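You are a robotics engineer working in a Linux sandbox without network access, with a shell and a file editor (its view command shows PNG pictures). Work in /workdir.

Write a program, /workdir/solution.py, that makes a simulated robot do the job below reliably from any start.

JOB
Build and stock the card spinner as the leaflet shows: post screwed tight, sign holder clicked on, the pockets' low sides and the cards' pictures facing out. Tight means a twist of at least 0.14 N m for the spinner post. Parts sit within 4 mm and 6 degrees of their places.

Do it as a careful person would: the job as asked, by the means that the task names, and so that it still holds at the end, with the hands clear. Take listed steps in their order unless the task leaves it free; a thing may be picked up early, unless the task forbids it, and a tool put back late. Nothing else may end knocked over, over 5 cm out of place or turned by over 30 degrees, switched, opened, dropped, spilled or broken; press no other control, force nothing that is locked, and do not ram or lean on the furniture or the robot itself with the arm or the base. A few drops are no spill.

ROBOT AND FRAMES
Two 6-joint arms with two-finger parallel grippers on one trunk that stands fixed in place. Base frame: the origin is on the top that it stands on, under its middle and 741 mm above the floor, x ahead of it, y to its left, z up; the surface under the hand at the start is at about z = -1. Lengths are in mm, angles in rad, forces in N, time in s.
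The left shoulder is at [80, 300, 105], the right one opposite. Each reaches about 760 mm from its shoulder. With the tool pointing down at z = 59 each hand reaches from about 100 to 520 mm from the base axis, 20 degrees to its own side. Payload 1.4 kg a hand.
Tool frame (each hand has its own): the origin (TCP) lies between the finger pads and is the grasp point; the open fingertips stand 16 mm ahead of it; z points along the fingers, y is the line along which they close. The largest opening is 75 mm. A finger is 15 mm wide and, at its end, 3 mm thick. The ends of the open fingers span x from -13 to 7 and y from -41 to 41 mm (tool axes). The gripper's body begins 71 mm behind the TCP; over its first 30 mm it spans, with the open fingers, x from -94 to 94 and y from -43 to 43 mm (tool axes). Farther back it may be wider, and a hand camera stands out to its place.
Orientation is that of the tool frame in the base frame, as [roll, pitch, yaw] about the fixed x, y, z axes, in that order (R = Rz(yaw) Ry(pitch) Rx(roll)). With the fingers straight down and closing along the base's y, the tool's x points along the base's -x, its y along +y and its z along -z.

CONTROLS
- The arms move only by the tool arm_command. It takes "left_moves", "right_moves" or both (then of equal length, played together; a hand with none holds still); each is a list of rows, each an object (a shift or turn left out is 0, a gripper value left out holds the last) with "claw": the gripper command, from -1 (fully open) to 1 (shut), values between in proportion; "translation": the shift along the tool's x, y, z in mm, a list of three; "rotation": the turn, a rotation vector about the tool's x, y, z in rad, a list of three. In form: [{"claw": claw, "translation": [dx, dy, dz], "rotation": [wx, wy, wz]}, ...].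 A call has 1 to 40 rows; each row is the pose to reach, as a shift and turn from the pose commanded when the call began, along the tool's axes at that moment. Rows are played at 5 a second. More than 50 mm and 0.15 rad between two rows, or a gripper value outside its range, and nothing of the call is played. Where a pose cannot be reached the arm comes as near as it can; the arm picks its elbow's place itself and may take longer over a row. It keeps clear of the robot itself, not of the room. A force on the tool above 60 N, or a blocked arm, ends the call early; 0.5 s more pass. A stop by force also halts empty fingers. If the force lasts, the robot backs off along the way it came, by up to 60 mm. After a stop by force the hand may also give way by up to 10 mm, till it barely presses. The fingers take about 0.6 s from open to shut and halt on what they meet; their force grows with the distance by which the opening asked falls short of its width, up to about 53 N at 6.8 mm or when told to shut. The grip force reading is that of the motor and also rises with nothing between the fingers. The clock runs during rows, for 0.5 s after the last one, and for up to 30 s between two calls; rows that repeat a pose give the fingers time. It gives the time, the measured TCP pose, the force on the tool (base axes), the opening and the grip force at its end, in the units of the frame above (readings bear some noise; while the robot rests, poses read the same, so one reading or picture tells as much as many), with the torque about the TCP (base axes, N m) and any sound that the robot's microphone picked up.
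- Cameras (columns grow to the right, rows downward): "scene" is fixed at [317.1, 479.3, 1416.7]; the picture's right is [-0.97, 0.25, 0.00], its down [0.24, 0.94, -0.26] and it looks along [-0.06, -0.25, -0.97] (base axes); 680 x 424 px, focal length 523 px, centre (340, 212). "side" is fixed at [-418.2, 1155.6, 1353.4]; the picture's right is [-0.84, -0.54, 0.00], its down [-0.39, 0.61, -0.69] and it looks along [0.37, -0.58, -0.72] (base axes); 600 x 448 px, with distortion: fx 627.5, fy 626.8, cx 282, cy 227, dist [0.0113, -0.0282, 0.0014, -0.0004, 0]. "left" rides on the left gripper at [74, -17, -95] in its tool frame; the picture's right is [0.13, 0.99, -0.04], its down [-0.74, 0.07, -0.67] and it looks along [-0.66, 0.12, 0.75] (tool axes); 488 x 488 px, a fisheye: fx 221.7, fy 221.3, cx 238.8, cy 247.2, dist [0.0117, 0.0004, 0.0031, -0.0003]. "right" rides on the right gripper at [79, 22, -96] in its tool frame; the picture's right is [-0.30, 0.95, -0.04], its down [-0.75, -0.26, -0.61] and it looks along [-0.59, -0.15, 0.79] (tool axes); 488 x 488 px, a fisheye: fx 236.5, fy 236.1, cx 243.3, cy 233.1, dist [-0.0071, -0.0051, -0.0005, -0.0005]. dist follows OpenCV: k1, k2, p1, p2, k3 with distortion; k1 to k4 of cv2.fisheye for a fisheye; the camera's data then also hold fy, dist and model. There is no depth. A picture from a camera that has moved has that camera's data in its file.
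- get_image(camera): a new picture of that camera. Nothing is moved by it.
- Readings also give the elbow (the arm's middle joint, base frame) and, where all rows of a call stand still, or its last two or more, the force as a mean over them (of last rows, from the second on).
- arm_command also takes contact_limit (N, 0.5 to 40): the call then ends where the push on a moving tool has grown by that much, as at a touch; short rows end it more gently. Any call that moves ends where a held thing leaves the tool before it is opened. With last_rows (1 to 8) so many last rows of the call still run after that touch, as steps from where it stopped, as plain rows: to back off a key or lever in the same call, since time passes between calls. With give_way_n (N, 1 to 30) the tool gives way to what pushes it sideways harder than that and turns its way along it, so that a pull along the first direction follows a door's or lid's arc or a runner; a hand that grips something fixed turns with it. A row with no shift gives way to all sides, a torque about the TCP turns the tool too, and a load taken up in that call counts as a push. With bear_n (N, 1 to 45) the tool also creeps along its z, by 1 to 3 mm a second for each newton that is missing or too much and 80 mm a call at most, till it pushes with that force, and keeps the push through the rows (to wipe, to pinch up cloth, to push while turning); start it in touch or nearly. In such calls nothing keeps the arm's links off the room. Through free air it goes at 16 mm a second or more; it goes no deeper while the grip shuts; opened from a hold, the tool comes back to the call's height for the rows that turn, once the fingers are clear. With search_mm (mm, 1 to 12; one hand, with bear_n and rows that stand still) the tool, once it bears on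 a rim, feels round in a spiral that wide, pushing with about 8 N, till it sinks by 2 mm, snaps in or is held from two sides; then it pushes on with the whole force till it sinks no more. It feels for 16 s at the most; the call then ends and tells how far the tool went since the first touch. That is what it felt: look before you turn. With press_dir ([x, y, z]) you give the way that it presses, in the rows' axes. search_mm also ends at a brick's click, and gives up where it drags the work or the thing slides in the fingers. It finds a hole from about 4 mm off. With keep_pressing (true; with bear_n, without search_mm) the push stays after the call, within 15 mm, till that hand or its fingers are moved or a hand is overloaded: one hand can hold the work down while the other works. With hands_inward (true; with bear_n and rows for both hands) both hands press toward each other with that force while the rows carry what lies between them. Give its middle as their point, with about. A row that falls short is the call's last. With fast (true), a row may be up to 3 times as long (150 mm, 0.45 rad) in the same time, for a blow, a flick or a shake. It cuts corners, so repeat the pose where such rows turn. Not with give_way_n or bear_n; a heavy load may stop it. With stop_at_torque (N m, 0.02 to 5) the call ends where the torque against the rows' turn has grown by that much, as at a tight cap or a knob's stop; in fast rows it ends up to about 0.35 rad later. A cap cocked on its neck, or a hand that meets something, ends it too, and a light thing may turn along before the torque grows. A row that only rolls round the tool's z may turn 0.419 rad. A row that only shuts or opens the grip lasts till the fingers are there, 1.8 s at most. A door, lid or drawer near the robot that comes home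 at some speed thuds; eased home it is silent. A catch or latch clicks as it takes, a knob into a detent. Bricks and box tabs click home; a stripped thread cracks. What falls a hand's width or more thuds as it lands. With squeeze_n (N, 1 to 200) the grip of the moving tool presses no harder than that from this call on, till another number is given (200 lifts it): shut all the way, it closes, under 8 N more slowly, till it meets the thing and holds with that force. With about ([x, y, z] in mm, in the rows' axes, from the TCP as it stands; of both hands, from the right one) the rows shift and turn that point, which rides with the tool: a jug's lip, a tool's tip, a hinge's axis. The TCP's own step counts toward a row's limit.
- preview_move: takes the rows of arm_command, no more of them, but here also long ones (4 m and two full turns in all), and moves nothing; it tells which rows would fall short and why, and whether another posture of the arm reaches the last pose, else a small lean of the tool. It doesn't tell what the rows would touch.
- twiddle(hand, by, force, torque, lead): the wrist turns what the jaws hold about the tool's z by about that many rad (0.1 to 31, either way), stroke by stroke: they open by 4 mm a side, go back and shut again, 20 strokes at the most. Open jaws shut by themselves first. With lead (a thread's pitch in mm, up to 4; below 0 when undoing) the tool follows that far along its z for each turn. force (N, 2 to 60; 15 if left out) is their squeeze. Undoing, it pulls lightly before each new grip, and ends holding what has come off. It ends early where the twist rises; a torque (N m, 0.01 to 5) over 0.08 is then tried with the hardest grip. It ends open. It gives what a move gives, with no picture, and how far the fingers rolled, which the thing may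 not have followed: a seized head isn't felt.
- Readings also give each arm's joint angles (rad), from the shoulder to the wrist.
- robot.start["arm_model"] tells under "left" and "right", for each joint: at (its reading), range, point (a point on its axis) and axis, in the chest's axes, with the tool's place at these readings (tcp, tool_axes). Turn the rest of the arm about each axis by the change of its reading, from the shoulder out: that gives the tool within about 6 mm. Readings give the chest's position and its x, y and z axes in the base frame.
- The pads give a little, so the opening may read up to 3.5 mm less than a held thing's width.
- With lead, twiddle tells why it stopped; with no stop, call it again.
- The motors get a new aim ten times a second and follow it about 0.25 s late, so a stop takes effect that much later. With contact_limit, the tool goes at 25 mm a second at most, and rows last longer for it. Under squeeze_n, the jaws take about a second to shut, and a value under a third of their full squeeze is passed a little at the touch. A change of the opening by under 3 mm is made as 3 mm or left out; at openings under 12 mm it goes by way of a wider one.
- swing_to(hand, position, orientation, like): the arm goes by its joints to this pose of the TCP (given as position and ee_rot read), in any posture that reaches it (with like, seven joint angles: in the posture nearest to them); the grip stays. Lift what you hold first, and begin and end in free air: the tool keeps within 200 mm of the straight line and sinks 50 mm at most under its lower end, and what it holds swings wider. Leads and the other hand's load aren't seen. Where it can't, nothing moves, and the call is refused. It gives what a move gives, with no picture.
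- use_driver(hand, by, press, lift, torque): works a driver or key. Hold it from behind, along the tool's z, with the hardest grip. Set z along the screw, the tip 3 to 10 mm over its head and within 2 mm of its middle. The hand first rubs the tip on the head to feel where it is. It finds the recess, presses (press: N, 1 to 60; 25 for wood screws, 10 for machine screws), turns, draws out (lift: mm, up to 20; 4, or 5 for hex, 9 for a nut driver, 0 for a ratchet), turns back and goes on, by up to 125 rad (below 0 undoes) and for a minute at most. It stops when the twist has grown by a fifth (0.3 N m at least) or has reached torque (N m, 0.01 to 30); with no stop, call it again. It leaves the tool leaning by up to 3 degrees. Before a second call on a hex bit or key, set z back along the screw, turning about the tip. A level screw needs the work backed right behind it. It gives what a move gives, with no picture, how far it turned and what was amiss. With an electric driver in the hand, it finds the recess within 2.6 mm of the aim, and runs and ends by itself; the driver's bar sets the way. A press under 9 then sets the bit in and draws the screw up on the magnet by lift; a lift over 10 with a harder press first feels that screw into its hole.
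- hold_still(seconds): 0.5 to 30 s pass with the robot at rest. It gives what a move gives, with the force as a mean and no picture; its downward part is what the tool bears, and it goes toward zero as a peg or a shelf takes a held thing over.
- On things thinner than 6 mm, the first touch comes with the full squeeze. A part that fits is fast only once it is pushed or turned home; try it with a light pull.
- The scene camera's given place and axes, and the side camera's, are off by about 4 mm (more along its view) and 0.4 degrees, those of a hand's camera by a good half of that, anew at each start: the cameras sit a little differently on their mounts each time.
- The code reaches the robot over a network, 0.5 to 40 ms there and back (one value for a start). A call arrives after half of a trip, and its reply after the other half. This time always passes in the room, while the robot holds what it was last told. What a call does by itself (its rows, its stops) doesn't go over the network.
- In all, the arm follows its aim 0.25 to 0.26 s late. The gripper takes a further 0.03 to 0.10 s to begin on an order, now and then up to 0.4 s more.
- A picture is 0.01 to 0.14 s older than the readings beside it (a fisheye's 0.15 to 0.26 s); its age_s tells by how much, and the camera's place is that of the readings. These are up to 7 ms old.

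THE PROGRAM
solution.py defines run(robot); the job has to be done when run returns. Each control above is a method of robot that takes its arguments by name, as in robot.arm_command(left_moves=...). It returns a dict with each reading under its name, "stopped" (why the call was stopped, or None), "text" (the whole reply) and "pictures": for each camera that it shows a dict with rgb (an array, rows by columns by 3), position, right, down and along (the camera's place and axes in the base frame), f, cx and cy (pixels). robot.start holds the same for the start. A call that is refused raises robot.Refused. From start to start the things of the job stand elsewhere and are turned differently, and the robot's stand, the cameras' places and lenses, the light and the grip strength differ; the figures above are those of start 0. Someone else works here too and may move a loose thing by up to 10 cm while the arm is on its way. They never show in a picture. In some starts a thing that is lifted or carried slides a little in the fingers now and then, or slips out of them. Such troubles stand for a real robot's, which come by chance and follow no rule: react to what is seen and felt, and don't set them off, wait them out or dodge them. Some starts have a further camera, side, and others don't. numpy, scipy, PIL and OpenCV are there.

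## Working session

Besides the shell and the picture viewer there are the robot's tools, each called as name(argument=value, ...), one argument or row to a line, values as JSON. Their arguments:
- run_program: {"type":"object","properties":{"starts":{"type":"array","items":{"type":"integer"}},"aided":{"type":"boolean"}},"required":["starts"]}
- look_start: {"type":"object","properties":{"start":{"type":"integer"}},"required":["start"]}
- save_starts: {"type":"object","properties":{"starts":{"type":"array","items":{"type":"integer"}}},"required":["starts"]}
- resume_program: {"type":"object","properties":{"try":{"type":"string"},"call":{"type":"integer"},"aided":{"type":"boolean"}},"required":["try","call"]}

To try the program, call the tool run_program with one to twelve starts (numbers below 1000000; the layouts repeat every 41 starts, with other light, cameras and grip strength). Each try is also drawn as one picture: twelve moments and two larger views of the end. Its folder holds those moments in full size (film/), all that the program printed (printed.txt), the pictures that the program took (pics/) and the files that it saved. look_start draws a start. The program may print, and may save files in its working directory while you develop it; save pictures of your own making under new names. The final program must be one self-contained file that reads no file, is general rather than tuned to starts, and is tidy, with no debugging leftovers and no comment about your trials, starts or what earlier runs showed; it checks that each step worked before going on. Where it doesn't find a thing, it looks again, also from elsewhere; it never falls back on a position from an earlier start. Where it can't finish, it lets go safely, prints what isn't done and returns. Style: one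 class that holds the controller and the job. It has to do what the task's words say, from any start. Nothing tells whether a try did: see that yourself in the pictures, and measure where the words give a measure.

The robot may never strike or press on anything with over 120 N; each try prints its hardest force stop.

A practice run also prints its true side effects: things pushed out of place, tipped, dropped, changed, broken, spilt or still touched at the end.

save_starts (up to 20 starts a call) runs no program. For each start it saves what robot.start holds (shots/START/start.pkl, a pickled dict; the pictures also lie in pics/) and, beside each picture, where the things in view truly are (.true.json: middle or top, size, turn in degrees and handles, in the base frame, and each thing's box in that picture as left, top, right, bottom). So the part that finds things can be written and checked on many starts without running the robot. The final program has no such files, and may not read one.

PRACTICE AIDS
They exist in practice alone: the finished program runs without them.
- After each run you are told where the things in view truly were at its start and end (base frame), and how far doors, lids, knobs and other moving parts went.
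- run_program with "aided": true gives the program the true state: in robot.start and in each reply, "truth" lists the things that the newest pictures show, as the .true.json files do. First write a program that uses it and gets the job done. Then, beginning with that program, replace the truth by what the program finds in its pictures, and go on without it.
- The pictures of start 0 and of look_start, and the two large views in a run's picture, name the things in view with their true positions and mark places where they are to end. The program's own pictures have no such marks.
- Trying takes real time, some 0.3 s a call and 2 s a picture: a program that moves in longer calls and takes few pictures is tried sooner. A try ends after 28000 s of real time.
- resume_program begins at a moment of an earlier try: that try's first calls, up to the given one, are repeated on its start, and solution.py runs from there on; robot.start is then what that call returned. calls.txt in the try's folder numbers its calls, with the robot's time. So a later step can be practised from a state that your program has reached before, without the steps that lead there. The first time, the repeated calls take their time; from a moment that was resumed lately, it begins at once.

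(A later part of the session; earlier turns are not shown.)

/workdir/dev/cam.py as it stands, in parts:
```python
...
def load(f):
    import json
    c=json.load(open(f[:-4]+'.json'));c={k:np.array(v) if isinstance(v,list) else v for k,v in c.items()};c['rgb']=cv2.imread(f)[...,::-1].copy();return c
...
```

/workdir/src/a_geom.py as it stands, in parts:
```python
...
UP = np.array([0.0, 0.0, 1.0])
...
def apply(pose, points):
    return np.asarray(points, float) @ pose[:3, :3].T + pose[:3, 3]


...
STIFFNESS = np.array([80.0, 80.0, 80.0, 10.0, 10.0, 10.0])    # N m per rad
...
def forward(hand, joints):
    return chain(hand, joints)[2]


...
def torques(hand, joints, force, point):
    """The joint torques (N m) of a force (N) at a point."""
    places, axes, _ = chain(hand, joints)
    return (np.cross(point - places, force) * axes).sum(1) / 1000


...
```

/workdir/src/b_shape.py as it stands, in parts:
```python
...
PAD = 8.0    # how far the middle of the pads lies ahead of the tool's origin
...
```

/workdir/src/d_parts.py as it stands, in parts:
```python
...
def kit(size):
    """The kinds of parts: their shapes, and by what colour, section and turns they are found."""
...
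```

run_program(
  starts=[124,125,126,127,128,129,130,131],
  aided=true,
)

```text
start 124: the program ran to its end; ended at 542 s after 414 calls; force stops 0; side effects: sp table is still touched; picture: runs/027_start124/film.png
truly, at the start (base frame, mm): thrust bearing middle [271.0, 341.0, 10.0], turned 120.0 degrees; spinner turntable middle [371.0, 469.0, 24.0], turned -168.0 degrees; oval sign middle [445.0, 297.0, 37.0], turned -109.0 degrees; card pocket middle [237.0, -53.0, 39.0], turned 83.0 degrees; sleeved greeting middle [227.0, -164.0, 72.0], turned -97.0 degrees; card pocket middle [283.0, -58.0, 39.0], turned 83.0 degrees; sleeved greeting middle [272.0, -169.0, 72.0], turned -97.0 degrees; card pocket middle [328.0, -64.0, 39.0], turned 83.0 degrees; sleeved greeting middle [318.0, -175.0, 72.0], turned -97.0 degrees; card pocket middle [373.0, -70.0, 39.0], turned 83.0 degrees; sleeved greeting middle [363.0, -181.0, 72.0], turned -97.0 degrees; card pocket middle [419.0, -76.0, 39.0], turned 83.0 degrees; sleeved greeting middle [408.0, -186.0, 72.0], turned -97.0 degrees; spinner post middle [392.0, 304.0, 63.0], turned 133.0 degrees; sign holder middle [511.0, 289.0, 10.0], turned 81.0 degrees; turntable board middle [366.0, 433.0, 8.0], turned -98.0 degrees
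truly, at the end (base frame, mm): thrust bearing middle [419.0, 136.0, 22.0], turned 59.0 degrees; spinner turntable middle [419.0, 136.0, 113.0], turned 132.0 degrees; oval sign middle [445.0, 298.0, 37.0], turned -109.0 degrees; card pocket middle [237.0, -53.0, 39.0], turned 83.0 degrees; sleeved greeting middle [227.0, -164.0, 72.0], turned -97.0 degrees; card pocket middle [283.0, -58.0, 39.0], turned 83.0 degrees; sleeved greeting middle [272.0, -169.0, 72.0], turned -97.0 degrees; card pocket middle [328.0, -64.0, 39.0], turned 83.0 degrees; sleeved greeting middle [318.0, -175.0, 72.0], turned -97.0 degrees; card pocket middle [373.0, -70.0, 39.0], turned 83.0 degrees; sleeved greeting middle [363.0, -181.0, 72.0], turned -97.0 degrees; card pocket middle [419.0, -76.0, 39.0], turned 83.0 degrees; sleeved greeting middle [408.0, -186.0, 72.0], turned -97.0 degrees; spinner post middle [392.0, 305.0, 63.0], turned 133.0 degrees; sign holder middle [511.0, 289.0, 10.0], turned 81.0 degrees; spinner foot middle [418.0, 137.0, 39.0], turned -87.0 degrees
se RuntimeError(f"the {thing.kind.name} does not go in")
RuntimeError: the turntable does not go in

start 125: the program ran to its end; ended at 312 s after 186 calls; force stops 0; side effects: sp table is still touched; picture: runs/027_start125/film.png
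truly, at the start (base frame, mm): thrust bearing middle [219.0, 287.0, 7.0], turned 98.0 degrees; spinner turntable middle [300.0, 433.0, 21.0], turned 79.0 degrees; oval sign middle [385.0, 313.0, 34.0], turned 88.0 degrees; card pocket middle [236.0, -52.0, 36.0], turned 91.0 degrees; sleeved greeting middle [235.0, -166.0, 70.0], turned -89.0 degrees; card pocket middle [283.0, -51.0, 36.0], turned 91.0 degrees; sleeved greeting middle [282.0, -166.0, 70.0], turned -89.0 degrees; card pocket middle [330.0, -51.0, 36.0], turned 91.0 degrees; sleeved greeting middle [329.0, -165.0, 70.0], turned -89.0 degrees; card pocket middle [377.0, -50.0, 36.0], turned 91.0 degrees; sleeved greeting middle [376.0, -164.0, 70.0], turned -89.0 degrees; card pocket middle [424.0, -49.0, 36.0], turned 91.0 degrees; sleeved greeting middle [423.0, -164.0, 70.0], turned -89.0 degrees; spinner post middle [350.0, 285.0, 61.0], turned 111.0 degrees; sign holder middle [271.0, 309.0, 17.0], turned -148.0 degrees; turntable board middle [300.0, 396.0, 5.0], turned -89.0 degrees
truly, at the end (base frame, mm): thrust bearing middle [404.0, 126.0, 19.0], turned 39.0 degrees; spinner turntable middle [414.0, 116.0, 131.0], turned 15.0 degrees; oval sign middle [386.0, 313.0, 34.0], turned 88.0 degrees; card pocket middle [236.0, -52.0, 36.0], turned 91.0 degrees; sleeved greeting middle [235.0, -166.0, 70.0], turned -89.0 degrees; card pocket middle [283.0, -51.0, 36.0], turned 91.0 degrees; sleeved greeting middle [282.0, -166.0, 70.0], turned -89.0 degrees; card pocket middle [330.0, -51.0, 36.0], turned 91.0 degrees; sleeved greeting middle [329.0, -165.0, 70.0], turned -89.0 degrees; card pocket middle [377.0, -50.0, 36.0], turned 91.0 degrees; sleeved greeting middle [376.0, -164.0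, 70.0], turned -89.0 degrees; card pocket middle [424.0, -49.0, 36.0], turned 91.0 degrees; sleeved greeting middle [423.0, -164.0, 70.0], turned -89.0 degrees; spinner post middle [350.0, 285.0, 61.0], turned 110.0 degrees; sign holder middle [271.0, 310.0, 17.0], turned -148.0 degrees; spinner foot middle [404.0, 126.0, 36.0], turned -73.0 degrees
he {seat.on.kind.name} is no longer where it was")
RuntimeError: the foot is no longer where it was

start 126: the program ran to its end; ended at 544 s after 418 calls; force stops 0; side effects: sp table is still touched; picture: runs/027_start126/film.png
truly, at the start (base frame, mm): thrust bearing middle [216.0, 315.0, 6.0], turned 152.0 degrees; spinner turntable middle [276.0, 454.0, 19.0], turned -16.0 degrees; oval sign middle [385.0, 343.0, 30.0], turned 114.0 degrees; card pocket middle [248.0, -52.0, 32.0], turned 93.0 degrees; sleeved greeting middle [256.0, -156.0, 63.0], turned -87.0 degrees; card pocket middle [291.0, -50.0, 32.0], turned 93.0 degrees; sleeved greeting middle [299.0, -154.0, 63.0], turned -87.0 degrees; card pocket middle [333.0, -48.0, 32.0], turned 93.0 degrees; sleeved greeting middle [342.0, -152.0, 63.0], turned -87.0 degrees; card pocket middle [376.0, -46.0, 32.0], turned 93.0 degrees; sleeved greeting middle [384.0, -150.0, 63.0], turned -87.0 degrees; card pocket middle [418.0, -44.0, 32.0], turned 93.0 degrees; sleeved greeting middle [427.0, -148.0, 63.0], turned -87.0 degrees; spinner post middle [326.0, 316.0, 55.0], turned 153.0 degrees; sign holder middle [267.0, 321.0, 14.0], turned -103.0 degrees; spinner foot middle [372.0, 209.0, 32.0], turned -67.0 degrees
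truly, at the end (base frame, mm): thrust bearing middle [367.0, 209.0, 17.0], turned 92.0 degrees; spinner turntable middle [364.0, 210.0, 102.0], turned 82.0 degrees; oval sign middle [385.0, 343.0, 30.0], turned 114.0 degrees; card pocket middle [248.0, -52.0, 32.0], turned 93.0 degrees; sleeved greeting middle [256.0, -156.0, 63.0], turned -87.0 degrees; card pocket middle [291.0, -50.0, 32.0], turned 93.0 degrees; sleeved greeting middle [299.0, -154.0, 63.0], turned -87.0 degrees; card pocket middle [333.0, -48.0, 32.0], turned 93.0 degrees; sleeved greeting middle [342.0, -152.0, 63.0], turned -87.0 degrees; card pocket middle [376.0, -46.0, 32.0], turned 93.0 degrees; sleeved greeting middle [384.0, -150.0, 63.0], turned -87.0 degrees; card pocket middle [418.0, -44.0, 32.0], turned 93.0 degrees; sleeved greeting middle [427.0, -148.0, 63.0], turned -87.0 degrees; spinner post middle [326.0, 316.0, 55.0], turned 153.0 degrees; sign holder middle [267.0, 321.0, 14.0], turned -103.0 degrees; spinner foot middle [367.0, 209.0, 32.0], turned -67.0 degrees
se RuntimeError(f"the {thing.kind.name} does not go in")
RuntimeError: the turntable does not go in

start 127: the program ran to its end; ended at 312 s after 190 calls; force stops 0; side effects: none; picture: runs/027_start127/film.png
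truly, at the start (base frame, mm): thrust bearing middle [276.0, 191.0, 12.0], turned 67.0 degrees; spinner turntable middle [367.0, 303.0, 25.0], turned -16.0 degrees; oval sign middle [440.0, 176.0, 36.0], turned 16.0 degrees; card pocket middle [237.0, -174.0, 38.0], turned 87.0 degrees; sleeved greeting middle [234.0, -273.0, 67.0], turned -93.0 degrees; card pocket middle [277.0, -176.0, 38.0], turned 87.0 degrees; sleeved greeting middle [275.0, -275.0, 67.0], turned -93.0 degrees; card pocket middle [318.0, -179.0, 38.0], turned 87.0 degrees; sleeved greeting middle [315.0, -278.0, 67.0], turned -93.0 degrees; card pocket middle [359.0, -181.0, 38.0], turned 87.0 degrees; sleeved greeting middle [356.0, -280.0, 67.0], turned -93.0 degrees; card pocket middle [399.0, -183.0, 38.0], turned 87.0 degrees; sleeved greeting middle [396.0, -282.0, 67.0], turned -93.0 degrees; spinner post middle [375.0, 193.0, 59.0], turned -59.0 degrees; sign holder middle [324.0, 183.0, 21.0], turned 145.0 degrees; turntable board middle [362.0, 271.0, 10.0], turned -99.0 degrees
truly, at the end (base frame, mm): thrust bearing middle [397.0, -7.0, 22.0], turned 52.0 degrees; spinner turntable middle [368.0, 303.0, 25.0], turned -15.0 degrees; oval sign middle [440.0, 176.0, 36.0], turned 16.0 degrees; card pocket middle [237.0, -174.0, 38.0], turned 87.0 degrees; sleeved greeting middle [234.0, -273.0, 67.0], turned -93.0 degrees; card pocket middle [277.0, -176.0, 38.0], turned 87.0 degrees; sleeved greeting middle [275.0, -275.0, 67.0], turned -93.0 degrees; card pocket middle [318.0, -179.0, 38.0], turned 87.0 degrees; sleeved greeting middle [315.0, -278.0, 67.0], turned -93.0 degrees; card pocket middle [359.0, -181.0, 38.0], turned 87.0 degrees; sleeved greeting middle [356.0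, -280.0, 67.0], turned -93.0 degrees; card pocket middle [399.0, -183.0, 38.0], turned 87.0 degrees; sleeved greeting middle [396.0, -282.0, 67.0], turned -93.0 degrees; spinner post middle [375.0, 193.0, 59.0], turned -59.0 degrees; sign holder middle [324.0, 183.0, 21.0], turned 145.0 degrees; spinner foot middle [397.0, -7.0, 37.0], turned -136.0 degrees
the {kind.name} is not between the fingers")
RuntimeError: the turntable is not between the fingers

start 128: the simulator could not run this start; take another

start 129: the program ran to its end; ended at 274 s after 176 calls; force stops 0; side effects: sp bearing is still touched; picture: runs/027_start129/film.png
truly, at the start (base frame, mm): thrust bearing middle [141.0, 463.0, 4.0], turned 58.0 degrees; spinner turntable middle [175.0, 611.0, 17.0], turned -141.0 degrees; oval sign middle [303.0, 526.0, 29.0], turned -15.0 degrees; card pocket middle [201.0, 122.0, 31.0], turned 99.0 degrees; sleeved greeting middle [215.0, 18.0, 62.0], turned -81.0 degrees; card pocket middle [244.0, 129.0, 31.0], turned 99.0 degrees; sleeved greeting middle [258.0, 25.0, 62.0], turned -81.0 degrees; card pocket middle [286.0, 136.0, 31.0], turned 99.0 degrees; sleeved greeting middle [300.0, 32.0, 62.0], turned -81.0 degrees; card pocket middle [328.0, 143.0, 31.0], turned 99.0 degrees; sleeved greeting middle [342.0, 39.0, 62.0], turned -81.0 degrees; card pocket middle [371.0, 150.0, 31.0], turned 99.0 degrees; sleeved greeting middle [385.0, 46.0, 62.0], turned -81.0 degrees; spinner post middle [221.0, 495.0, 54.0], turned -84.0 degrees; sign holder middle [200.0, 464.0, 13.0], turned 8.0 degrees; tea towel middle [320.0, -265.0, 12.0], its own corners [[345.0, -391.0, -8.0], [370.0, -244.0, -7.0], [276.0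, -180.0, -8.0], [239.0, -351.0, -8.0]], 22% lying open
truly, at the end (base frame, mm): thrust bearing middle [292.0, 343.0, 66.0], turned 29.0 degrees; spinner turntable middle [175.0, 611.0, 17.0], turned -141.0 degrees; oval sign middle [303.0, 526.0, 29.0], turned -15.0 degrees; card pocket middle [201.0, 122.0, 31.0], turned 99.0 degrees; sleeved greeting middle [215.0, 18.0, 62.0], turned -81.0 degrees; card pocket middle [244.0, 129.0, 31.0], turned 99.0 degrees; sleeved greeting middle [258.0, 25.0, 62.0], turned -81.0 degrees; card pocket middle [286.0, 136.0, 31.0], turned 99.0 degrees; sleeved greeting middle [300.0, 32.0, 62.0], turned -81.0 degrees; card pocket middle [328.0, 143.0, 31.0], turned 99.0 degrees; sleeved greeting middle [342.0, 39.0, 62.0], turned -81.0 degrees; card pocket middle [371.0, 150.0, 31.0], turned 99.0 degrees; sleeved greeting middle [385.0, 46.0, 62.0], turned -81.0 degrees; spinner post middle [221.0, 495.0, 54.0], turned -84.0 degrees; sign holder middle [200.0, 464.0, 13.0], turned 8.0 degrees; spinner foot middle [291.0, 342.0, 42.0], turned -86.0 degrees
he {seat.on.kind.name} is no longer where it was")
RuntimeError: the foot is no longer where it was

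start 130: the program crashed; ended at 1763 s after 1046 calls; force stops 0; side effects: sp card4 is still touched; picture: runs/027_start130/film.png
truly, at the start (base frame, mm): thrust bearing middle [230.0, 341.0, 10.0], turned -104.0 degrees; spinner turntable middle [275.0, 500.0, 25.0], turned -89.0 degrees; oval sign middle [410.0, 396.0, 37.0], turned 121.0 degrees; card pocket middle [230.0, -19.0, 40.0], turned 94.0 degrees; sleeved greeting middle [235.0, -133.0, 73.0], turned -86.0 degrees; card pocket middle [277.0, -16.0, 40.0], turned 94.0 degrees; sleeved greeting middle [282.0, -129.0, 73.0], turned -86.0 degrees; card pocket middle [323.0, -12.0, 40.0], turned 94.0 degrees; sleeved greeting middle [329.0, -126.0, 73.0], turned -86.0 degrees; card pocket middle [370.0, -9.0, 40.0], turned 94.0 degrees; sleeved greeting middle [375.0, -123.0, 73.0], turned -86.0 degrees; card pocket middle [417.0, -6.0, 40.0], turned 94.0 degrees; sleeved greeting middle [421.0, -119.0, 73.0], turned -86.0 degrees; spinner post middle [327.0, 380.0, 64.0], turned 92.0 degrees; sign holder middle [284.0, 355.0, 20.0], turned 101.0 degrees; spinner foot middle [381.0, 148.0, 39.0], turned -87.0 degrees
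truly, at the end (base frame, mm): thrust bearing middle [381.0, 149.0, 22.0], turned 158.0 degrees; spinner turntable middle [381.0, 148.0, 46.0], turned -39.0 degrees; oval sign middle [409.0, 397.0, 37.0], turned 121.0 degrees; card pocket middle [457.0, 169.0, 68.0], turned 106.0 degrees; sleeved greeting middle [426.0, 79.0, 106.0], turned 33.0 degrees; card pocket middle [385.0, 227.0, 68.0], turned 177.0 degrees; sleeved greeting middle [457.0, 168.0, 106.0], turned 106.0 degrees; card pocket middle [425.0, 82.0, 68.0], turned 33.0 degrees; sleeved greeting middle [385.0, 229.0, 106.0], turned 177.0 degrees; card pocket middle [308.0, 176.0, 68.0], turned -111.0 degrees; sleeved greeting middle [306.0, 175.0, 106.0], turned -112.0 degrees; card pocket middle [332.0, 86.0, 68.0], turned -40.0 degrees; sleeved greeting middle [330.0, 80.0, 166.0], turned -40.0 degrees; spinner post middle [381.0, 148.0, 128.0], turned 1.0 degrees; sign holder middle [284.0, 355.0, 20.0], turned 101.0 degrees; pocket rack middle [328.0, -67.0, 11.0], turned -86.0 degrees
alg/_linalg.py", line 1862, in svd
    u, s, vh = gufunc(a, signature=signature)
               ~~~~~~^^^^^^^^^^^^^^^^^^^^^^^^
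    raise LinAlgError("SVD did not converge")
numpy.linalg.LinAlgError: SVD did not converge

During handling of the above exception, another exception occurred:

Traceback (most recent call last):
  File "solution.py", line 1699, in run
    except Exception: plog(traceback.format_exc()); print(traceback.format_exc()[-100:]); dev_state(job, 'fail'); [job.look(h) for h in HANDS]
                                                                                                                   ~~~~~~~~^^^
  File "solution.py", line 929, in look
    DEV.log.append(('look', hand, self.arms[hand].aim.copy(), self.arms[hand].joints.copy(), {k: v for k, v in self.reply.items() if k not in ('pictures', 'truth')}, difference(self.tool(hand), before)))  #D
                                                                                                                                                                      ~~~~~~~~~~^^^^^^^^^^^^^^^^^^^^^^^^^
  File "solution.py", line 57, in difference
    return np.r_[goal[:3, 3] - pose[:3, 3], to_vector(goal @ inverse(pose))[3:]]
                                            ~~~~~~~~~^^^^^^^^^^^^^^^^^^^^^^
  File "solution.py", line 48, in to_vector
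    return np.r_[pose[:3, 3], Rotation.from_matrix(pose[:3, :3]).as_rotvec()]
                              ~~~~~~~~~~~~~~~~~~~~^^^^^^^^^^^^^^
  File "scipy/spatial/transform/_rotation.pyx", line 1159, in scipy.spatial.transform._rotation.Rotation.from_matrix
numpy.linalg.LinAlgError: SVD did not converge

start 131: the program ran to its end; ended at 433 s after 333 calls; force stops 0; side effects: sp bearing is still touched; picture: runs/027_start131/film.png
truly, at the start (base frame, mm): thrust bearing middle [200.0, 410.0, 11.0], turned -67.0 degrees; spinner turntable middle [264.0, 540.0, 24.0], turned -69.0 degrees; oval sign middle [352.0, 454.0, 35.0], turned 87.0 degrees; card pocket middle [201.0, 48.0, 37.0], turned 93.0 degrees; sleeved greeting middle [202.0, -51.0, 66.0], turned -87.0 degrees; card pocket middle [242.0, 50.0, 37.0], turned 93.0 degrees; sleeved greeting middle [243.0, -49.0, 66.0], turned -87.0 degrees; card pocket middle [283.0, 52.0, 37.0], turned 93.0 degrees; sleeved greeting middle [284.0, -48.0, 66.0], turned -87.0 degrees; card pocket middle [323.0, 54.0, 37.0], turned -88.0 degrees; sleeved greeting middle [325.0, -46.0, 66.0], turned -87.0 degrees; card pocket middle [364.0, 56.0, 37.0], turned 93.0 degrees; sleeved greeting middle [366.0, -44.0, 66.0], turned -87.0 degrees; spinner post middle [320.0, 405.0, 58.0], turned 114.0 degrees; sign holder middle [249.0, 413.0, 20.0], turned 36.0 degrees; turntable board middle [266.0, 508.0, 10.0], turned -86.0 degrees
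truly, at the end (base frame, mm): thrust bearing middle [319.0, 219.0, 92.0], turned -143.0 degrees; spinner turntable middle [264.0, 540.0, 24.0], turned -69.0 degrees; oval sign middle [352.0, 454.0, 35.0], turned 87.0 degrees; card pocket middle [201.0, 48.0, 37.0], turned 93.0 degrees; sleeved greeting middle [202.0, -51.0, 66.0], turned -87.0 degrees; card pocket middle [242.0, 50.0, 37.0], turned 93.0 degrees; sleeved greeting middle [243.0, -49.0, 66.0], turned -87.0 degrees; card pocket middle [283.0, 52.0, 37.0], turned 93.0 degrees; sleeved greeting middle [284.0, -48.0, 66.0], turned -87.0 degrees; card pocket middle [323.0, 54.0, 37.0], turned -88.0 degrees; sleeved greeting middle [325.0, -46.0, 66.0], turned -87.0 degrees; card pocket middle [364.0, 56.0, 37.0], turned 93.0 degrees; sleeved greeting middle [366.0, -44.0, 66.0], turned -87.0 degrees; spinner post middle [320.0, 405.0, 58.0], turned 114.0 degrees; sign holder middle [249.0, 413.0, 20.0], turned 36.0 degrees; spinner foot middle [301.0, 226.0, 37.0], turned -49.0 degrees
aise RuntimeError(f"the {thing.kind.name} does not go in")
RuntimeError: the bearing does not go in
```

```bash
cd /workdir; dev/tt 027_start124 "^(MOVE|PECK|DONE|stack)|^fit.*(bearing|turntable) \[" 140 | head -34; echo; dev/tt 027_start131 "^(MOVE|PECK|DONE|stack)|^fit.*(bearing|turntable) \[" 140 | head -24
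```

```text
MOVE bearing left 0.33 to foot pitch 24 0. 0. 11. call 110 t 174.5
fit 20 bearing 113 share 0.52 73 d 0.6 0.6 -0.2 -0. 0. 0. err -1.6 -1.3 -1. tilt 0.0/0
stack 122 124 0.55 0.65 0.65 313 moved 1.5 0. -0. -0. err -0.6 -2. -2.4 tilt 0.0/0
fit 21 bearing 122 124 share 0.51 111 d -1.2 1. 0.2 0. 0.6 -0. err 1. -2.5 -2.9 tilt 0.5/1
stack 129 131 0.54 0.66 0.66 303 moved 0. 0. -0. -0. err -0.6 -2. -2.4 tilt 0.0/0
fit 22 bearing 129 131 share 0.56 110 d 0.1 0.4 0.2 -0. 0.2 0. err 0.6 -2.3 -3. tilt 0.4/1
PECK bearing 0.4 0.1 1. 0.4 -0.8 aim -2 depth 63.69
stack 157 159 0.49 0.61 0.61 306 moved 0. 0.3 0. -0. err -0.6 -1.7 -2.4 tilt 0.0/0
fit 23 bearing 157 159 share 0.48 125 d 1.3 -0.9 -0.1 -0.6 0.2 0. err -0.7 -2.3 -2.6 tilt 0.7/0
DONE bearing 0.48 125 1.3 -0.9 -0.1 -0.6 0.2 0. err -0.6 -0.7 -2.5 tilt 0.0/0 
MOVE turntable left 0.38 to foot pitch 32 0. 0. 28. call 161 t 264.1
fit 24 turntable 164 share 0.5 437 d -0.2 -0.1 -0.4 0. 0. -0. err -1.6 -3.1 -3.5 yaw -1 tilt 0.0/0
stack 175 177 0.85 0.62 0.62 326 moved -1.9 -1.1 -0.1 -0. err -2.5 -2.9 -2.4 tilt 0.0/0
fit 25 turntable 175 177 share 0.5 737 d -2. -0.6 0.7 -0.4 0.7 0.2 err 0.6 -2.9 -4.6 yaw 0 tilt 2.5/4
stack 186 188 0.63 0.58 0.58 288 moved -0. -0.1 0. -0. err -2.5 -3. -2.4 tilt 0.0/0
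fit 26 turntable 186 188 share 0.65 758 d 0.4 -0. -0.8 -0.3 0.1 -0.1 err -0.9 -2.5 -4.1 yaw 0 tilt 2.2/3
stack 197 199 0.64 0.59 0.59 290 moved 0. -0. 0. -0. err -2.5 -3. -2.4 tilt 0.0/0
fit 27 turntable 197 199 share 0.66 761 d -0.1 0.4 0.2 0. 0.1 -0.1 err -0.6 -3.3 -3.7 yaw -0 tilt 2.2/3
PECK turntable 0.5 0.2 1.1 0.6 56.1 aim 50.89 depth 53.89
PECK turntable 0.7 -0.5 1.1 -0.8 52.7 aim 47.89 depth 53.89
PECK turntable 1.0 0.8 0.6 0.5 55. aim 50.89 depth 53.89
stack 225 227 0.63 0.59 0.59 293 moved -0.1 0. 0. -0. err -2.6 -3. -2.4 tilt 0.0/0
fit 28 turntable 225 227 share 0.65 752 d 0.1 -0.3 0.3 0.2 0. 0. err -0.4 -2.3 -3.6 yaw -0 tilt 2.4/3
stack 236 238 0.65 0.58 0.58 289 moved 0. 0. 0. -0. err -2.6 -3. -2.4 tilt 0.0/0
fit 29 turntable 236 238 share 0.66 756 d -0.1 0.1 -0.2 -0. -0. -0. err -1.1 -3.1 -3.7 yaw -0 tilt 2.3/3
stack 247 249 0.65 0.59 0.59 290 moved -0.1 -0.1 0. -0. err -2.6 -3. -2.4 tilt 0.0/0
fit 30 turntable 247 249 share 0.65 765 d -0.1 0.5 -0.4 -0.1 -0. -0. err -1. -3.2 -4.2 yaw -0 tilt 2.3/3
PECK turntable 0.5 0.6 0.8 0.3 61.1 aim 56.89 depth 53.89
PECK turntable 0.3 -0.7 64.2 aim 59.89 depth 53.89
PECK turntable 0.3 -0.6 -3.2 -0.7 39. aim 39.89 depth 53.89
stack 273 275 0.63 0.58 0.58 292 moved 0. -0.1 0. -0. err -2.6 -3.1 -2.4 tilt 0.0/0
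fit 31 turntable 273 275 share 0.65 753 d -0.2 -0.6 0.4 0.2 -0. 0. err -0.6 -2.9 -3.9 yaw -0 tilt 2.2/3
stack 284 286 0.62 0.57 0.57 290 moved -0. -0.1 -0. -0. err -2.6 -3.2 -2.4 tilt 0.0/0
fit 32 turntable 284 286 share 0.66 754 d 0.1 -0.5 -0. 0. 0. -0. err -1.2 -3.7 -3.3 yaw -0 tilt 2.2/3

MOVE bearing left 0 to foot pitch 0 0. 0. 11. call 110 t 180.8
fit 20 bearing 113 share 0.7 73 d -0.4 -0.1 -0.3 -0. -0. 0. err -5.1 1.7 1. tilt 0.0/0
stack 123 125 0.58 0.62 0.62 280 moved -0.5 -1.9 -0.1 0. err -4.3 -0. -1. tilt 0.0/0
fit 21 bearing 123 125 share 0.45 123 d 1. 0.9 -0.4 0. 0.5 0. err -2.7 1.2 -2. tilt 0.8/1
stack 131 133 0.56 0.62 0.62 280 moved 0.1 -0. 0. 0. err -4.2 -0. -1. tilt 0.0/0
fit 22 bearing 131 133 share 0.48 123 d 0.3 0. 0. 0. 0.1 -0. err -3.4 1.3 -2. tilt 0.5/2
PECK bearing 0.6 -0.3 -0.8 1.1 38.7 aim 33.42 depth 57.42
PECK bearing -0.5 2.0 -0.5 1.7 55.9 aim 51.42 depth 57.42
PECK bearing -0.4 0.5 0.2 1.1 55.6 aim 51.42 depth 57.42
stack 159 161 0.23 0.56 0.56 284 moved -5. 5.9 0.3 0. err -4.2 -1.1 -0.7 tilt 0.0/0
fit 23 bearing 159 161 share 0.53 116 d -1.1 -0.8 1.5 0. -0.4 -0. err -2.7 1.8 -4. tilt 1.1/3
stack 169 171 0.57 0.59 0.59 284 moved -0.4 0.6 -0. 0. err -4.6 -0.5 -0.8 tilt 0.0/0
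fit 24 bearing 169 171 share 0.58 118 d -0.8 0.7 0.8 -0. -0.8 0. err -3. 2.5 -4.1 tilt 1.3/2
PECK bearing 0.6 0.2 -1.7 1.3 37.3 aim 33.42 depth 57.42
PECK bearing -0.5 0.2 0.3 -0.1 41.8 aim 33.42 depth 57.42
PECK bearing -0.6 0.2 -0.6 1.2 37.8 aim 33.42 depth 57.42
stack 207 209 0.56 0.61 0.61 284 moved -0.1 0.3 -0. 0. err -4.7 -0.3 -0.8 tilt 0.0/0
fit 25 bearing 207 209 share 0.56 119 d -0.1 0.2 -0.3 -0. -0.2 0. err -3.1 2.9 -4.3 tilt 0.6/2
stack 216 218 0.57 0.61 0.61 284 moved -0. -0. -0.1 0. err -4.7 -0.3 -0.9 tilt 0.0/0
fit 26 bearing 216 218 share 0.58 115 d -0.2 0.1 0.3 0. -0.4 0. err -3. 3.1 -4.7 tilt 0.6/1
PECK bearing -0.1 -1.4 -2.3 1.4 36.9 aim 33.42 depth 57.42
PECK bearing -1.4 0.1 -1.2 -1.4 42.2 aim 38.42 depth 57.42
PECK bearing 0.9 -1.4 -0. 1.3 42.1 aim 38.42 depth 57.42
stack 252 254 0.55 0.62 0.62 283 moved -3. 0.8 0.1 0. err -4.7 0.5 -0.8 tilt 0.0/0
```

```bash
cd /workdir && cat > dev/seg <<'E'
#!/bin/bash
# seg run first_call last_call [width] : trace between two calls
awk -v a=$2 -v b=$3 '/^  [0-9]+ [lr] /{c=$1} c>=a&&c<=b' /workdir/runs/$1/trace.txt | sed -E 's/np.float64//g; s/\.0([], ])/\1/g; s/\.([] ])/\1/g; s/ t [0-9.]+//; s/glide<//; s/Tz [-0-9.]+ //' | tr -d "()[]'," | sed -E 's/ +/ /g' | cut -c1-${4:-130}
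E
chmod +x dev/seg; dev/seg 027_start124 162 222 | grep -v anchor; echo; dev/seg 027_start125 160 190 | grep -v anchor| head -24; echo; dev/seg 027_start127 170 190 | head -14
```

```text
 162 l follow<travel 10 366.3 465.4 70.9 lag 0.8 0.7 2.8 F -1 -1 1 gap 54.6 0.1
fit 24 turntable 164 share 0.5 437 d -0.2 -0.1 -0.4 0 0 -0 err -1.6 -3.1 -3.5 yaw -1 tilt 0.0/0
 settle -0.4 -1.2 -2.6 0.5 0.6 1 bias -0.4 -1.2 -2.6
 167 l take_hold 5 365.8 463.5 41.5 lag 0.6 0.7 2.9 F -1 1 2 gap 54.6 0
 settle 0.4 0.6 1.3 -0.5 0.1 -0.4 bias 0 -0.6 -1.3
 170 l move_fingers<take_hold 4 366.5 463.4 37.8 lag 0.7 0.3 1.8 F 0 0 1 gap 36.8 57.9
 171 l carry_out 7 372.8 468.1 65.9 lag 7.5 4.3 5.4 F 0 -1 -3 gap 36.8 57.8
route left 3 -0.43 0.09 0.18 0.7 -0.02 0.11
 172 l follow<travel 30 423 133.9 139.9 lag 6.6 -3 14.5 F 0 0 -2 gap 36.8 57.3
route right 1 0.09 0.09 0.11 0.89 1.29 -1.82
 173 r follow<travel 24 427.7 -123.3 228.4 lag -0.3 -1.1 1 F 0 -1 -1 gap 75 0.2
stack 175 177 0.85 0.62 0.62 326 moved -1.9 -1.1 -0.1 -0 err -2.5 -2.9 -2.4 tilt 0.0/0
fit 25 turntable 175 177 share 0.5 737 d -2 -0.6 0.7 -0.4 0.7 0.2 err 0.6 -2.9 -4.6 yaw 0 tilt 2.5/4
 settle -8.6 3 -10.5 -0.7 -0.7 -1.5 -0.7 -0.4 -1 -0.7 -0.2 -1.3 -0.8 -0.3 -1.7 -1 -0.2 -1.5 bias -8 1.7 -8 
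stack 186 188 0.63 0.58 0.58 288 moved -0 -0.1 0 -0 err -2.5 -3 -2.4 tilt 0.0/0
fit 26 turntable 186 188 share 0.65 758 d 0.4 -0 -0.8 -0.3 0.1 -0.1 err -0.9 -2.5 -4.1 yaw 0 tilt 2.2/3
 settle 0 1.5 -2.4 -0 1 -2.3 -0.3 0.1 -2 0 -0.3 -1.5 -0.2 -0.1 -2.4 -0.4 -0.1 -2.5 bias -8 3.6 -8 
stack 197 199 0.64 0.59 0.59 290 moved 0 -0 0 -0 err -2.5 -3 -2.4 tilt 0.0/0
fit 27 turntable 197 199 share 0.66 761 d -0.1 0.4 0.2 0 0.1 -0.1 err -0.6 -3.3 -3.7 yaw -0 tilt 2.2/3
 settle -0.2 -0.7 -1.5 -0.6 -0.5 -2.7 -0.6 -0.3 -2.3 -1 -0.1 -3.6 -0.7 -0.2 -3 -0.7 -0.2 -2.8 bias -8 2 -8
 207 l lower 2 412.2 136.6 122 lag 7.5 -1.2 8.4 F 0 0 -4 gap 36.8 57.8
 208 l lower 2 412.4 136.6 122 lag 7.4 -1.9 11.4 F 1 -1 -2 gap 36.8 57.9
 209 l lower 2 412.4 136.6 119.2 lag 7.3 -1.9 11.6 F 2 0 -3 gap 36.8 57.9
 210 l lower 2 412.1 136.6 116.4 lag 7.4 -1.2 11.9 F -2 1 -4 gap 36.8 57.4
 211 l lower 2 412.7 136.6 115 lag 7.4 -2.2 13.6 F 2 -1 -1 gap 36.8 58
PECK turntable 0.5 0.2 1.1 0.6 56.1 aim 50.89 depth 53.89
 212 l lower 5 412.4 136.7 121.6 lag 7 -2.4 8.1 F -1 0 -3 gap 36.8 57.6
 213 l lower 2 412.6 137 121.5 lag 6.9 -2.6 11.1 F 1 -1 -2 gap 36.8 57.5
 214 l lower 2 412.7 137.1 118.5 lag 7.2 -2.6 11.1 F 1 0 -2 gap 36.8 57.9
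 215 l lower 2 412.6 137.1 115.6 lag 6.6 -3.8 11.2 F -1 0 -5 gap 36.8 57.6
 216 l lower 2 412.3 137.1 113.4 lag 6.8 -3.3 12 F 0 1 -3 gap 36.8 57.8
 217 l lower 2 412.7 136.7 111.6 lag 7.4 -3.1 13.2 F 0 0 -2 gap 36.8 57.5
PECK turntable 0.7 -0.5 1.1 -0.8 52.7 aim 47.89 depth 53.89
 218 l lower 5 411.9 136.8 121.1 lag 7.5 -2 7.6 F 0 0 -4 gap 36.8 58.3
 219 l lower 2 411.9 136.7 121 lag 7.4 -2 10.6 F 0 1 -2 gap 36.8 58.3
 220 l lower 2 411.4 135.9 119.5 lag 7 -2.1 12 F 2 -1 -3 gap 36.8 58.1
 221 l lower 2 412 135.5 116.5 lag 7.5 -2.1 12.1 F 1 1 -2 gap 36.8 57.4
 222 l lower 2 411.5 135.5 113.9 lag 7 -2.1 12.5 F 0 0 -4 gap 36.8 57.9
PECK turntable 1.0 0.8 0.6 0.5 55 aim 50.89 depth 53.89

 160 l move_fingers<let_go 4 400.9 129.3 28.6 lag 0.4 0.1 4.5 F 0 0 1 gap 56 0.1
 161 l let_go 5 400.2 129.5 46.9 lag 0.5 -0 -3.4 F 0 0 0 gap 56 0.1
stack 163 165 0.43 0.45 0.43 344 moved 0.7 -0.2 0.2 0 err -1.7 2.3 -1.5 tilt 0.0/0
fit 23 bearing 163 165 share 0.39 123 d -0.7 -0.1 0.6 -0.8 0.7 -0 err -2.1 2.9 -1.6 tilt 1.1/0
DONE bearing 0.39 123 -0.7 -0.1 0.6 -0.8 0.7 -0 err -1.7 2.3 -2.2 tilt 0.0/0 
route left 2 0.9 -0.55 -0.05 1.4 0 0 
 166 l follow<travel 17 169.5 457.2 320.2 lag 1.9 2.1 -2 F 1 0 -1 gap 56 0.1
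route right 1 -0.6 -0.55 -0.05 1.4 -0 -0 
 167 r follow<travel 18 212.4 -409.9 324.3 lag 0.2 -0.6 -0.4 F 1 2 -3 gap 75 0
STATE bearing1 167
MOVE turntable left 0.38 to foot pitch 32 0 0 29 call 167
route left 1 0.49 -0.3 0.79 0.55 0.03 -0.08
 168 l follow<travel 9 293.1 435 71.2 lag 1.5 0.1 2.7 F 0 0 1 gap 56 0
fit 24 turntable 170 share 0.41 461 d 0.5 0.3 -0.3 -0 0 -0 err -4 3.8 -0.5 yaw -1 tilt 0.0/0
 settle -0.6 -0.5 -1.5 bias 0 0 0
 172 l take_hold 5 292.7 434.9 42 lag 0.4 0.1 0.4 F 0 0 1 gap 56 0.1
 settle -0.5 -0.5 -1.2 -0.7 0 -0.1 bias -0.5 -0.5 -1.2
 175 l move_fingers<take_hold 4 293.3 434.3 37.7 lag 1.6 -0.2 1.3 F -1 -1 0 gap 37.6 59.2
 176 l carry_out 7 302.3 439 72.3 lag 10.8 4.8 10.7 F -1 0 -2 gap 37.6 58.3
route left 3 -0.44 0.09 0.2 0.73 -0.07 0.07
 177 l follow<travel 29 409.1 123.9 143.3 lag 9.7 -7.1 17.3 F 0 -1 -1 gap 37.6 59.4
route right 1 0.35 0.72 -0.7 1.02 1 -0.88
 178 r follow<travel 19 490.6 -6.3 181.6 lag -1.1 -1.4 2.3 F -6 -3 -2 gap 75 0
stack 180 182 0.82 0.41 0.82 53 moved -2.4 3.1 0 0 err -4.1 5.4 -1.5 tilt 0.0/0

 174 l follow<travel 21 171 450 315.4 lag -0.2 1.5 -1 F 2 -1 -4 gap 50 0
route right 1 -0.9 -0.55 -0.05 1.4 -0 -0 
 175 r follow<travel 16 178.2 -443 311 lag -0.4 -0.9 -0.8 F 1 1 0 gap 75.1 0
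STATE bearing1 175
MOVE turntable left 0.59 to foot pitch 40 0 0 25 call 175
route left 1 0.05 -0.29 0.84 0.33 -0.11 0.12
 176 l follow<travel 11 359.2 306.6 68.7 lag -0 1.6 1.8 F -1 2 3 gap 50 0
fit 24 turntable 178 share 0.42 454 d 0.6 -0.1 -0.4 0 0 -0 err -2.2 1.1 -3 yaw 0 tilt 0.0/0
 settle 0.8 -1.7 -2 -0.4 -0.2 -0.5 bias 0.8 -1.7 -2 
 181 l take_hold 5 359.8 304.5 41.1 lag -0.7 1.3 2.1 F -1 -1 0 gap 50 0
 settle -0.1 0.1 0.5 bias 0.8 -1.7 -2 
 183 l move_fingers<take_hold 4 359.7 304.2 36.5 lag -0.8 0.6 1.5 F 0 0 1 gap 32.6 53.7
 184 l carry_out 7 374.2 304.7 73 lag 13.8 1.9 13.2 F -1 0 -2 gap 0 41.7 stopped in row 7 left hand: the held thing left the tool;
 185 l aim_afresh<glide 0 374.2 305 72.7 lag -0 0.4 -0.3 F 0 -1 0 gap 0 41.7
```

```bash
cd /workdir && cat > dev/t16.py <<'E'
from lib import *
for run in sorted(glob.glob('/workdir/runs/027_*/log.pkl'))+['/workdir/runs/026_start0/log.pkl']:
    d=pickle.load(open(run,'rb'));R={}
    size=pickle.load(open(sorted(glob.glob(run[:-7]+'state_*'))[0],'rb'))['size'];K=kit(size)
    for tag,h,aim,q,r in d['log']:
        if not tag.startswith(('glide<settle',)): continue
        gap=r[h+'_finger_gap'];held=r[h+'_grip_force']>10
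        key=round(gap/size) if held else 0
        a=torques(h,aim,UP,apply(forward(h,aim),PAD*UP))/STIFFNESS
        w=np.array([1,1,1,.5,.5,.5])
        R.setdefault(key,[]).append(((q-aim)*w)@(a*w)/((a*w)@(a*w)))
    print(run[14:26],round(size,2),{k:(round(float(np.median(v)),2),len(v)) for k,v in R.items()},'tt',round(K['turntable'].mass*9.81,1))
E
cd dev && python3 t16.py; cd ..; dev/tt 027_start126 "^(MOVE|PECK|DONE)" 140 | head -8;  dev/tt 027_start129 "^(MOVE|PECK|DONE|stack)" 140;  dev/tt 027_start130 "^(MOVE|PECK|DONE|STAND|SPIN)" 110; dev/seg 027_start130 1040 1050 | head -20
```

```text
MOVE bearing left 0.51 to foot pitch 24 0. 0. 11. call 110 t 179.6
PECK bearing 0.2 -0.4 0.6 0. 43.8 aim 35.57 depth 59.57
PECK bearing -3.3 -3.0 -2.6 -1.5 22.9 aim 25.57 depth 59.57
PECK bearing 0.0 -0.6 -1.3 -2.5 -0.1 aim -2 depth 59.57
DONE bearing 0.56 119 0.7 0.5 0.3 -0.8 0.4 0. err -2.5 0. -2.9 tilt 0.0/1 
MOVE turntable left 0 to foot pitch 0 0. 0. 27. call 184 t 295.1
PECK turntable -0.6 -0.7 -1.3 1.5 22.5 aim 31.41 depth 50.41
PECK turntable -0.2 -0.8 -2.1 -0.3 16.2 aim 11.41 depth 50.41
MOVE bearing left 0 to foot pitch 0 0. 0. 11. call 107 t 173.9
stack 122 124 0.7 0.57 0.7 260 moved -0.1 -0.2 0.1 -0. err -4. 2.3 -0.2 tilt 0.0/0
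stack 133 135 0.72 0.57 0.72 243 moved -0.1 0.1 0.1 -0. err -4.1 2.4 -0.1 tilt 0.0/0
PECK bearing -1.2 0.9 -0.5 0.5 43.6 aim 38.66 depth 59.66
PECK bearing 0.4 0.2 -0.4 -0.4 38.9 aim 33.66 depth 59.66
PECK bearing -6.2 -1.1 -5.6 -0.8 39. aim 33.66 depth 59.66
stack 170 172 0.21 0.25 0.25 279 moved -2.9 5.1 0.1 -0. err -3. 5.5 -11. tilt 0.0/1
MOVE bearing left 0.34 to foot pitch 24 0. 0. 11. call 110 t 188.9
PECK bearing -0.5 0.3 -0.2 0.5 0.3 aim -2 depth 65.22
DONE bearing 0.54 127 0.3 0.8 -0.2 -0.8 -0.2 0. err -2.4 1.9 -3. tilt 0.0/0 
MOVE turntable left 0.16 to foot pitch -16 0. 0. 29. call 167 t 283.6
PECK turntable -0.2 -0.4 2.7 -3. -0.6 aim 11.19 depth 55.19
DONE turntable 0.67 771 1.5 0.4 0.3 0.4 -1. 0.2 err -1.5 0.9 -3.9 yaw 0 tilt 0.0/0 
MOVE post left 0.4 to foot pitch 32 0. 0. 70. call 236 t 381.0
PECK post 0.2 -0.1 -0.8 -0.9 -0.5 aim -2 depth 6.62
STANDING 5.61 381 149 133.0 -21 0 381 149 39.0 -86 0
STANDING 5.37 381 149 132.0 -143 0 381 149 39.0 -86 0
STANDING 5.56 381 148 132.0 94 0 381 148 39.0 -86 0
STANDING 5.45 381 148 132.0 -27 0 381 148 39.0 -86 0
STANDING 4.84 381 148 131.0 -151 0 381 148 39.0 -86 0
STANDING 4.88 381 148 131.0 86 0 381 148 39.0 -87 0
STANDING 4.57 381 148 130.0 -40 0 381 148 39.0 -87 0
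STANDING 3.91 381 148 130.0 -166 0 381 148 39.0 -87 0
STANDING 3.98 381 148 130.0 69 0 381 148 39.0 -87 0
STANDING 3.15 381 148 129.0 -54 0 381 148 39.0 -87 0
STANDING 2.98 381 148 129.0 -177 0 381 148 39.0 -87 0
STANDING 2.55 381 148 129.0 60 0 381 148 39.0 -87 0
STANDING 2.32 381 148 128.0 1 0 381 148 39.0 -87 0
DONE post 0.7 246 -0. -0. 1.4 -0.4 0.9 0. err -2.1 1.4 -4.9 tilt 0.0/0 
MOVE pocket left 0.23 to turntable pitch 24 -5. 0. 49. call 485 t 737.2
PECK pocket 0.5 -0.4 -0.3 -0.2 -1.4 aim -2 depth 11.04
DONE pocket 0.66 230 -0.5 1. -0.8 0.1 1. 0.2 err -2.8 2.4 -2.7 yaw -0 tilt 0.0/0 
MOVE pocket left 0.29 to turntable pitch 24 -5. 0. 49. call 527 t 811.1
PECK pocket 0.7 -0.8 0.6 -0.3 -2.1 aim -2 depth 11.04
DONE pocket 0.51 375 1.4 -1.2 1.5 0.6 -0.2 0.2 err -1.8 0.1 -3.6 yaw -0 tilt 0.0/0 
MOVE pocket left 1.22 to turntable pitch 24 -5. 0. 49. call 572 t 888.3
PECK pocket -0.8 0.2 -0.7 0.6 -1. aim -2 depth 11.04
DONE pocket 0.5 381 -0.6 -0. 0.2 -1. 1.4 -0.6 err -1.9 2.3 -2.1 yaw 0 tilt 0.0/0 
SPIN left pocket -84 -84.0
MOVE pocket left 0.74 to turntable pitch 32 -5. 0. 49. call 633 t 1002.3
PECK pocket -0.4 -0.7 0.5 -0.1 0.1 aim -2 depth 11.04
DONE pocket 0.59 295 -0.1 0.5 0.4 0.5 -0.3 0.3 err -3.9 1.2 -3. yaw -0 tilt 0.0/0 
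SPIN left pocket -60 -60.0
MOVE pocket left 2.03 to turntable pitch 24 -5. -17. 49. call 698 t 1123.4
PECK pocket -0.4 0.0 0. 0.7 -1.2 aim -2 depth 11.04
DONE pocket 0.59 326 0.6 -0.7 -2.8 1.1 -0.3 0. err -2.3 2. -2.2 yaw -1 tilt 0.0/0 
MOVE card left 1.1 to pocket pitch 40 0. 0. 102. call 745 t 1205.3
PECK card 0.3 -0.9 -1.1 0.2 -0.9 aim -2 depth 29.8
DONE card 0.6 177 1.5 -0.8 -1.5 -0.4 1.7 -1.7 err 0.8 3.1 -2.4 yaw 1 tilt 3.0/0 
SPIN left pocket -60 -60.0
MOVE card left 1.15 to pocket pitch 40 0. 0. 102. call 819 t 1340.5
PECK card -1.4 0.0 -0.9 -0.3 -0.6 aim -2 depth 29.8
DONE card 0.66 158 0.3 1.3 0.4 -0.9 1. -0.3 err -3.2 4. -3.8 yaw 1 tilt 3.0/1 
SPIN left pocket -72 -72.0
MOVE card left 1.47 to pocket pitch 40 0. 0. 102. call 890 t 1468.8
PECK card -0.9 0.3 -1.9 -1.7 -1.3 aim -2 depth 29.8
DONE card 0.63 156 -0.3 1. -0. -0.7 1.6 -0.1 err -1.4 2.5 -3.4 yaw 0 tilt 3.0/0 
SPIN left pocket -84 -84.0
MOVE card left 1.91 to pocket pitch 32 0. 0. 102. call 952 t 1587.7
PECK card 0.6 -0.3 -0.1 -0.4 -1.7 aim -2 depth 29.8
DONE card 0.58 171 0.2 0.8 -0. -0.6 -0. -0.4 err -1.4 6.1 -2.6 yaw 0 tilt 3.0/1 
SPIN left pocket -72 -72.0
MOVE card left 2.36 to pocket pitch 32 0. 0. 82. call 1027 t 1723.8
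 1041 l move_fingers<take_hold 4 418.5 -112.2 100.5 lag -1.5 -4 -2.8 F -2 1 1 gap 3 23
 1042 l carry_out 6 nan nan nan lag 0.6 -5.1 0.1 F -1 2 -2 gap 3 23.3
route left 2 -0.63 -0.07 0.04 1.01 -0.07 0.01
 1043 l follow<travel 24 nan nan nan lag -0.2 -4.8 -2.7 F 1 -1 2 gap 3 23
route right 1 0.88 -0.43 0.94 0.02 -0.33 0.77
 1044 r follow<travel 12 299.2 -51.6 124.4 lag 0.4 -1.2 0.5 F 1 -1 2 gap 75 0
Traceback most recent call last:
 File "solution.py" line 1698 in run
 try: experimentjob
 ~~~~~~~~~~^^^^^
 File "solution.py" line 1708 in experiment
 job.survey; dev_worldjob; dev_statejob survey; job.build
 ~~~~~~~~~^^
 File "solution.py" line 1642 in build
 self.mountparts
 ~~~~~~~~~~^^^^^^^
 File "solution.py" line 1630 in mount
 self.carry_outmove
 ~~~~~~~~~~~~~~^^^^^^
 File "solution.py" line 1606 in carry_outTraceback (most recent call last):
  File "/workdir/dev/t16.py", line 5, in <module>
    for tag,h,aim,q,r in d['log']:
        ^^^^^^^^^^^^^
ValueError: too many values to unpack (expected 5)
```

```bash
cd /workdir/dev && sed -i 's/for tag,h,aim,q,r in/for tag,h,aim,q,r,*_ in/' t16.py && python3 t16.py; cd ..; dev/seg 027_start131 116 145 | grep -v "anchor\|^fit\|^stack"
```

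```text
027_start124 0.98 {0: (0.26, 6), 37: (0.22, 3), 38: (2.32, 105)} tt 5.5
027_start125 1.01 {0: (0.27, 7), 37: (0.13, 7)} tt 6.1
027_start126 0.92 {0: (0.39, 5), 36: (0.49, 2), 37: (3.16, 15)} tt 4.5
027_start127 0.87 {0: (0.28, 7), 37: (0.26, 3)} tt 3.9
027_start129 0.92 {0: (0.92, 5), 36: (1.11, 7)} tt 4.6
027_start131 0.88 {0: (0.78, 3), 36: (0.42, 23)} tt 4.1
026_start0/l 1.0 {0: (0.26, 87), 3: (0.03, 93), 26: (-0.25, 4), 4: (0.01, 11)} tt 6.0
 118 l move_fingers<take_hold 4 193.8 411.5 25.7 lag 0.1 0.2 0.3 F -1 0 -1 gap 32.2 38.2
 119 l carry_out 6 193.1 410.7 44.3 lag -0.4 -1 -1.2 F 0 0 -1 gap 32.2 38.1
route left 2 -0.14 0.01 0.33 1.24 -0.01 -1.48
 120 l follow<travel 22 314.6 219.8 104.3 lag -1 -0.5 0.5 F -1 1 -1 gap 32.2 38
route right 1 0.57 0.23 0.08 0.55 0.93 -1.65
 121 r follow<travel 21 404.9 40.1 184.7 lag -0.2 -2 1.6 F 0 0 0 gap 74.9 0
 settle -0.2 -0.5 -2.7 0.9 0.9 0.8 -0.4 1.1 0.5 -0 0.4 -0 bias 0.1 0.9 -1.9
 134 l lower 2 315.5 218.2 98 lag -0.6 -1 -0.5 F -2 1 -1 gap 32.2 37.9
 135 l lower 2 316.1 218.1 97 lag -0.1 -1.2 1.6 F 0 0 0 gap 32.2 37.9
 136 l lower 2 315.6 218.2 94.5 lag -0.7 -1.6 2.1 F 3 0 2 gap 32.2 38.2
 137 l lower 2 316 218.2 92 lag -0.4 -1.5 2.5 F 0 -1 0 gap 32.2 38
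 138 l lower 2 315.5 218.4 88.8 lag -1 -1.6 2.3 F -1 0 -1 gap 32.2 38.5
 139 l lower 2 316.6 218.9 85.3 lag 0.2 -1.1 1.8 F 0 -1 0 gap 32.2 37.7
 140 l lower 2 317 218.8 81.7 lag 0.5 -1.4 1.2 F 0 -1 1 gap 32.2 38.2
 141 l lower 2 315.8 219.3 76.2 lag -0.6 -0.6 0.7 F 0 0 1 gap 32.2 38.1
 142 l lower 2 316.3 219.4 75.2 lag -0.2 -0.5 4.8 F -1 -1 2 gap 32.2 38.2
 143 l lower 2 316.6 219.3 73.9 lag -0.1 -1.2 8.5 F 0 1 4 gap 32.2 37.9
 144 l lower<<genexpr> 2 316.8 219.8 72.6 lag -0.1 -1.3 7.2 F -3 0 6 gap 32.2 37.5
PECK bearing 0.6 -0.3 -0.8 1.1 38.7 aim 33.42 depth 57.42
 145 l lower 8 316.5 223.3 94.2 lag -1.3 3 -4.3 F 1 0 -2 gap 32.2 37.1
```

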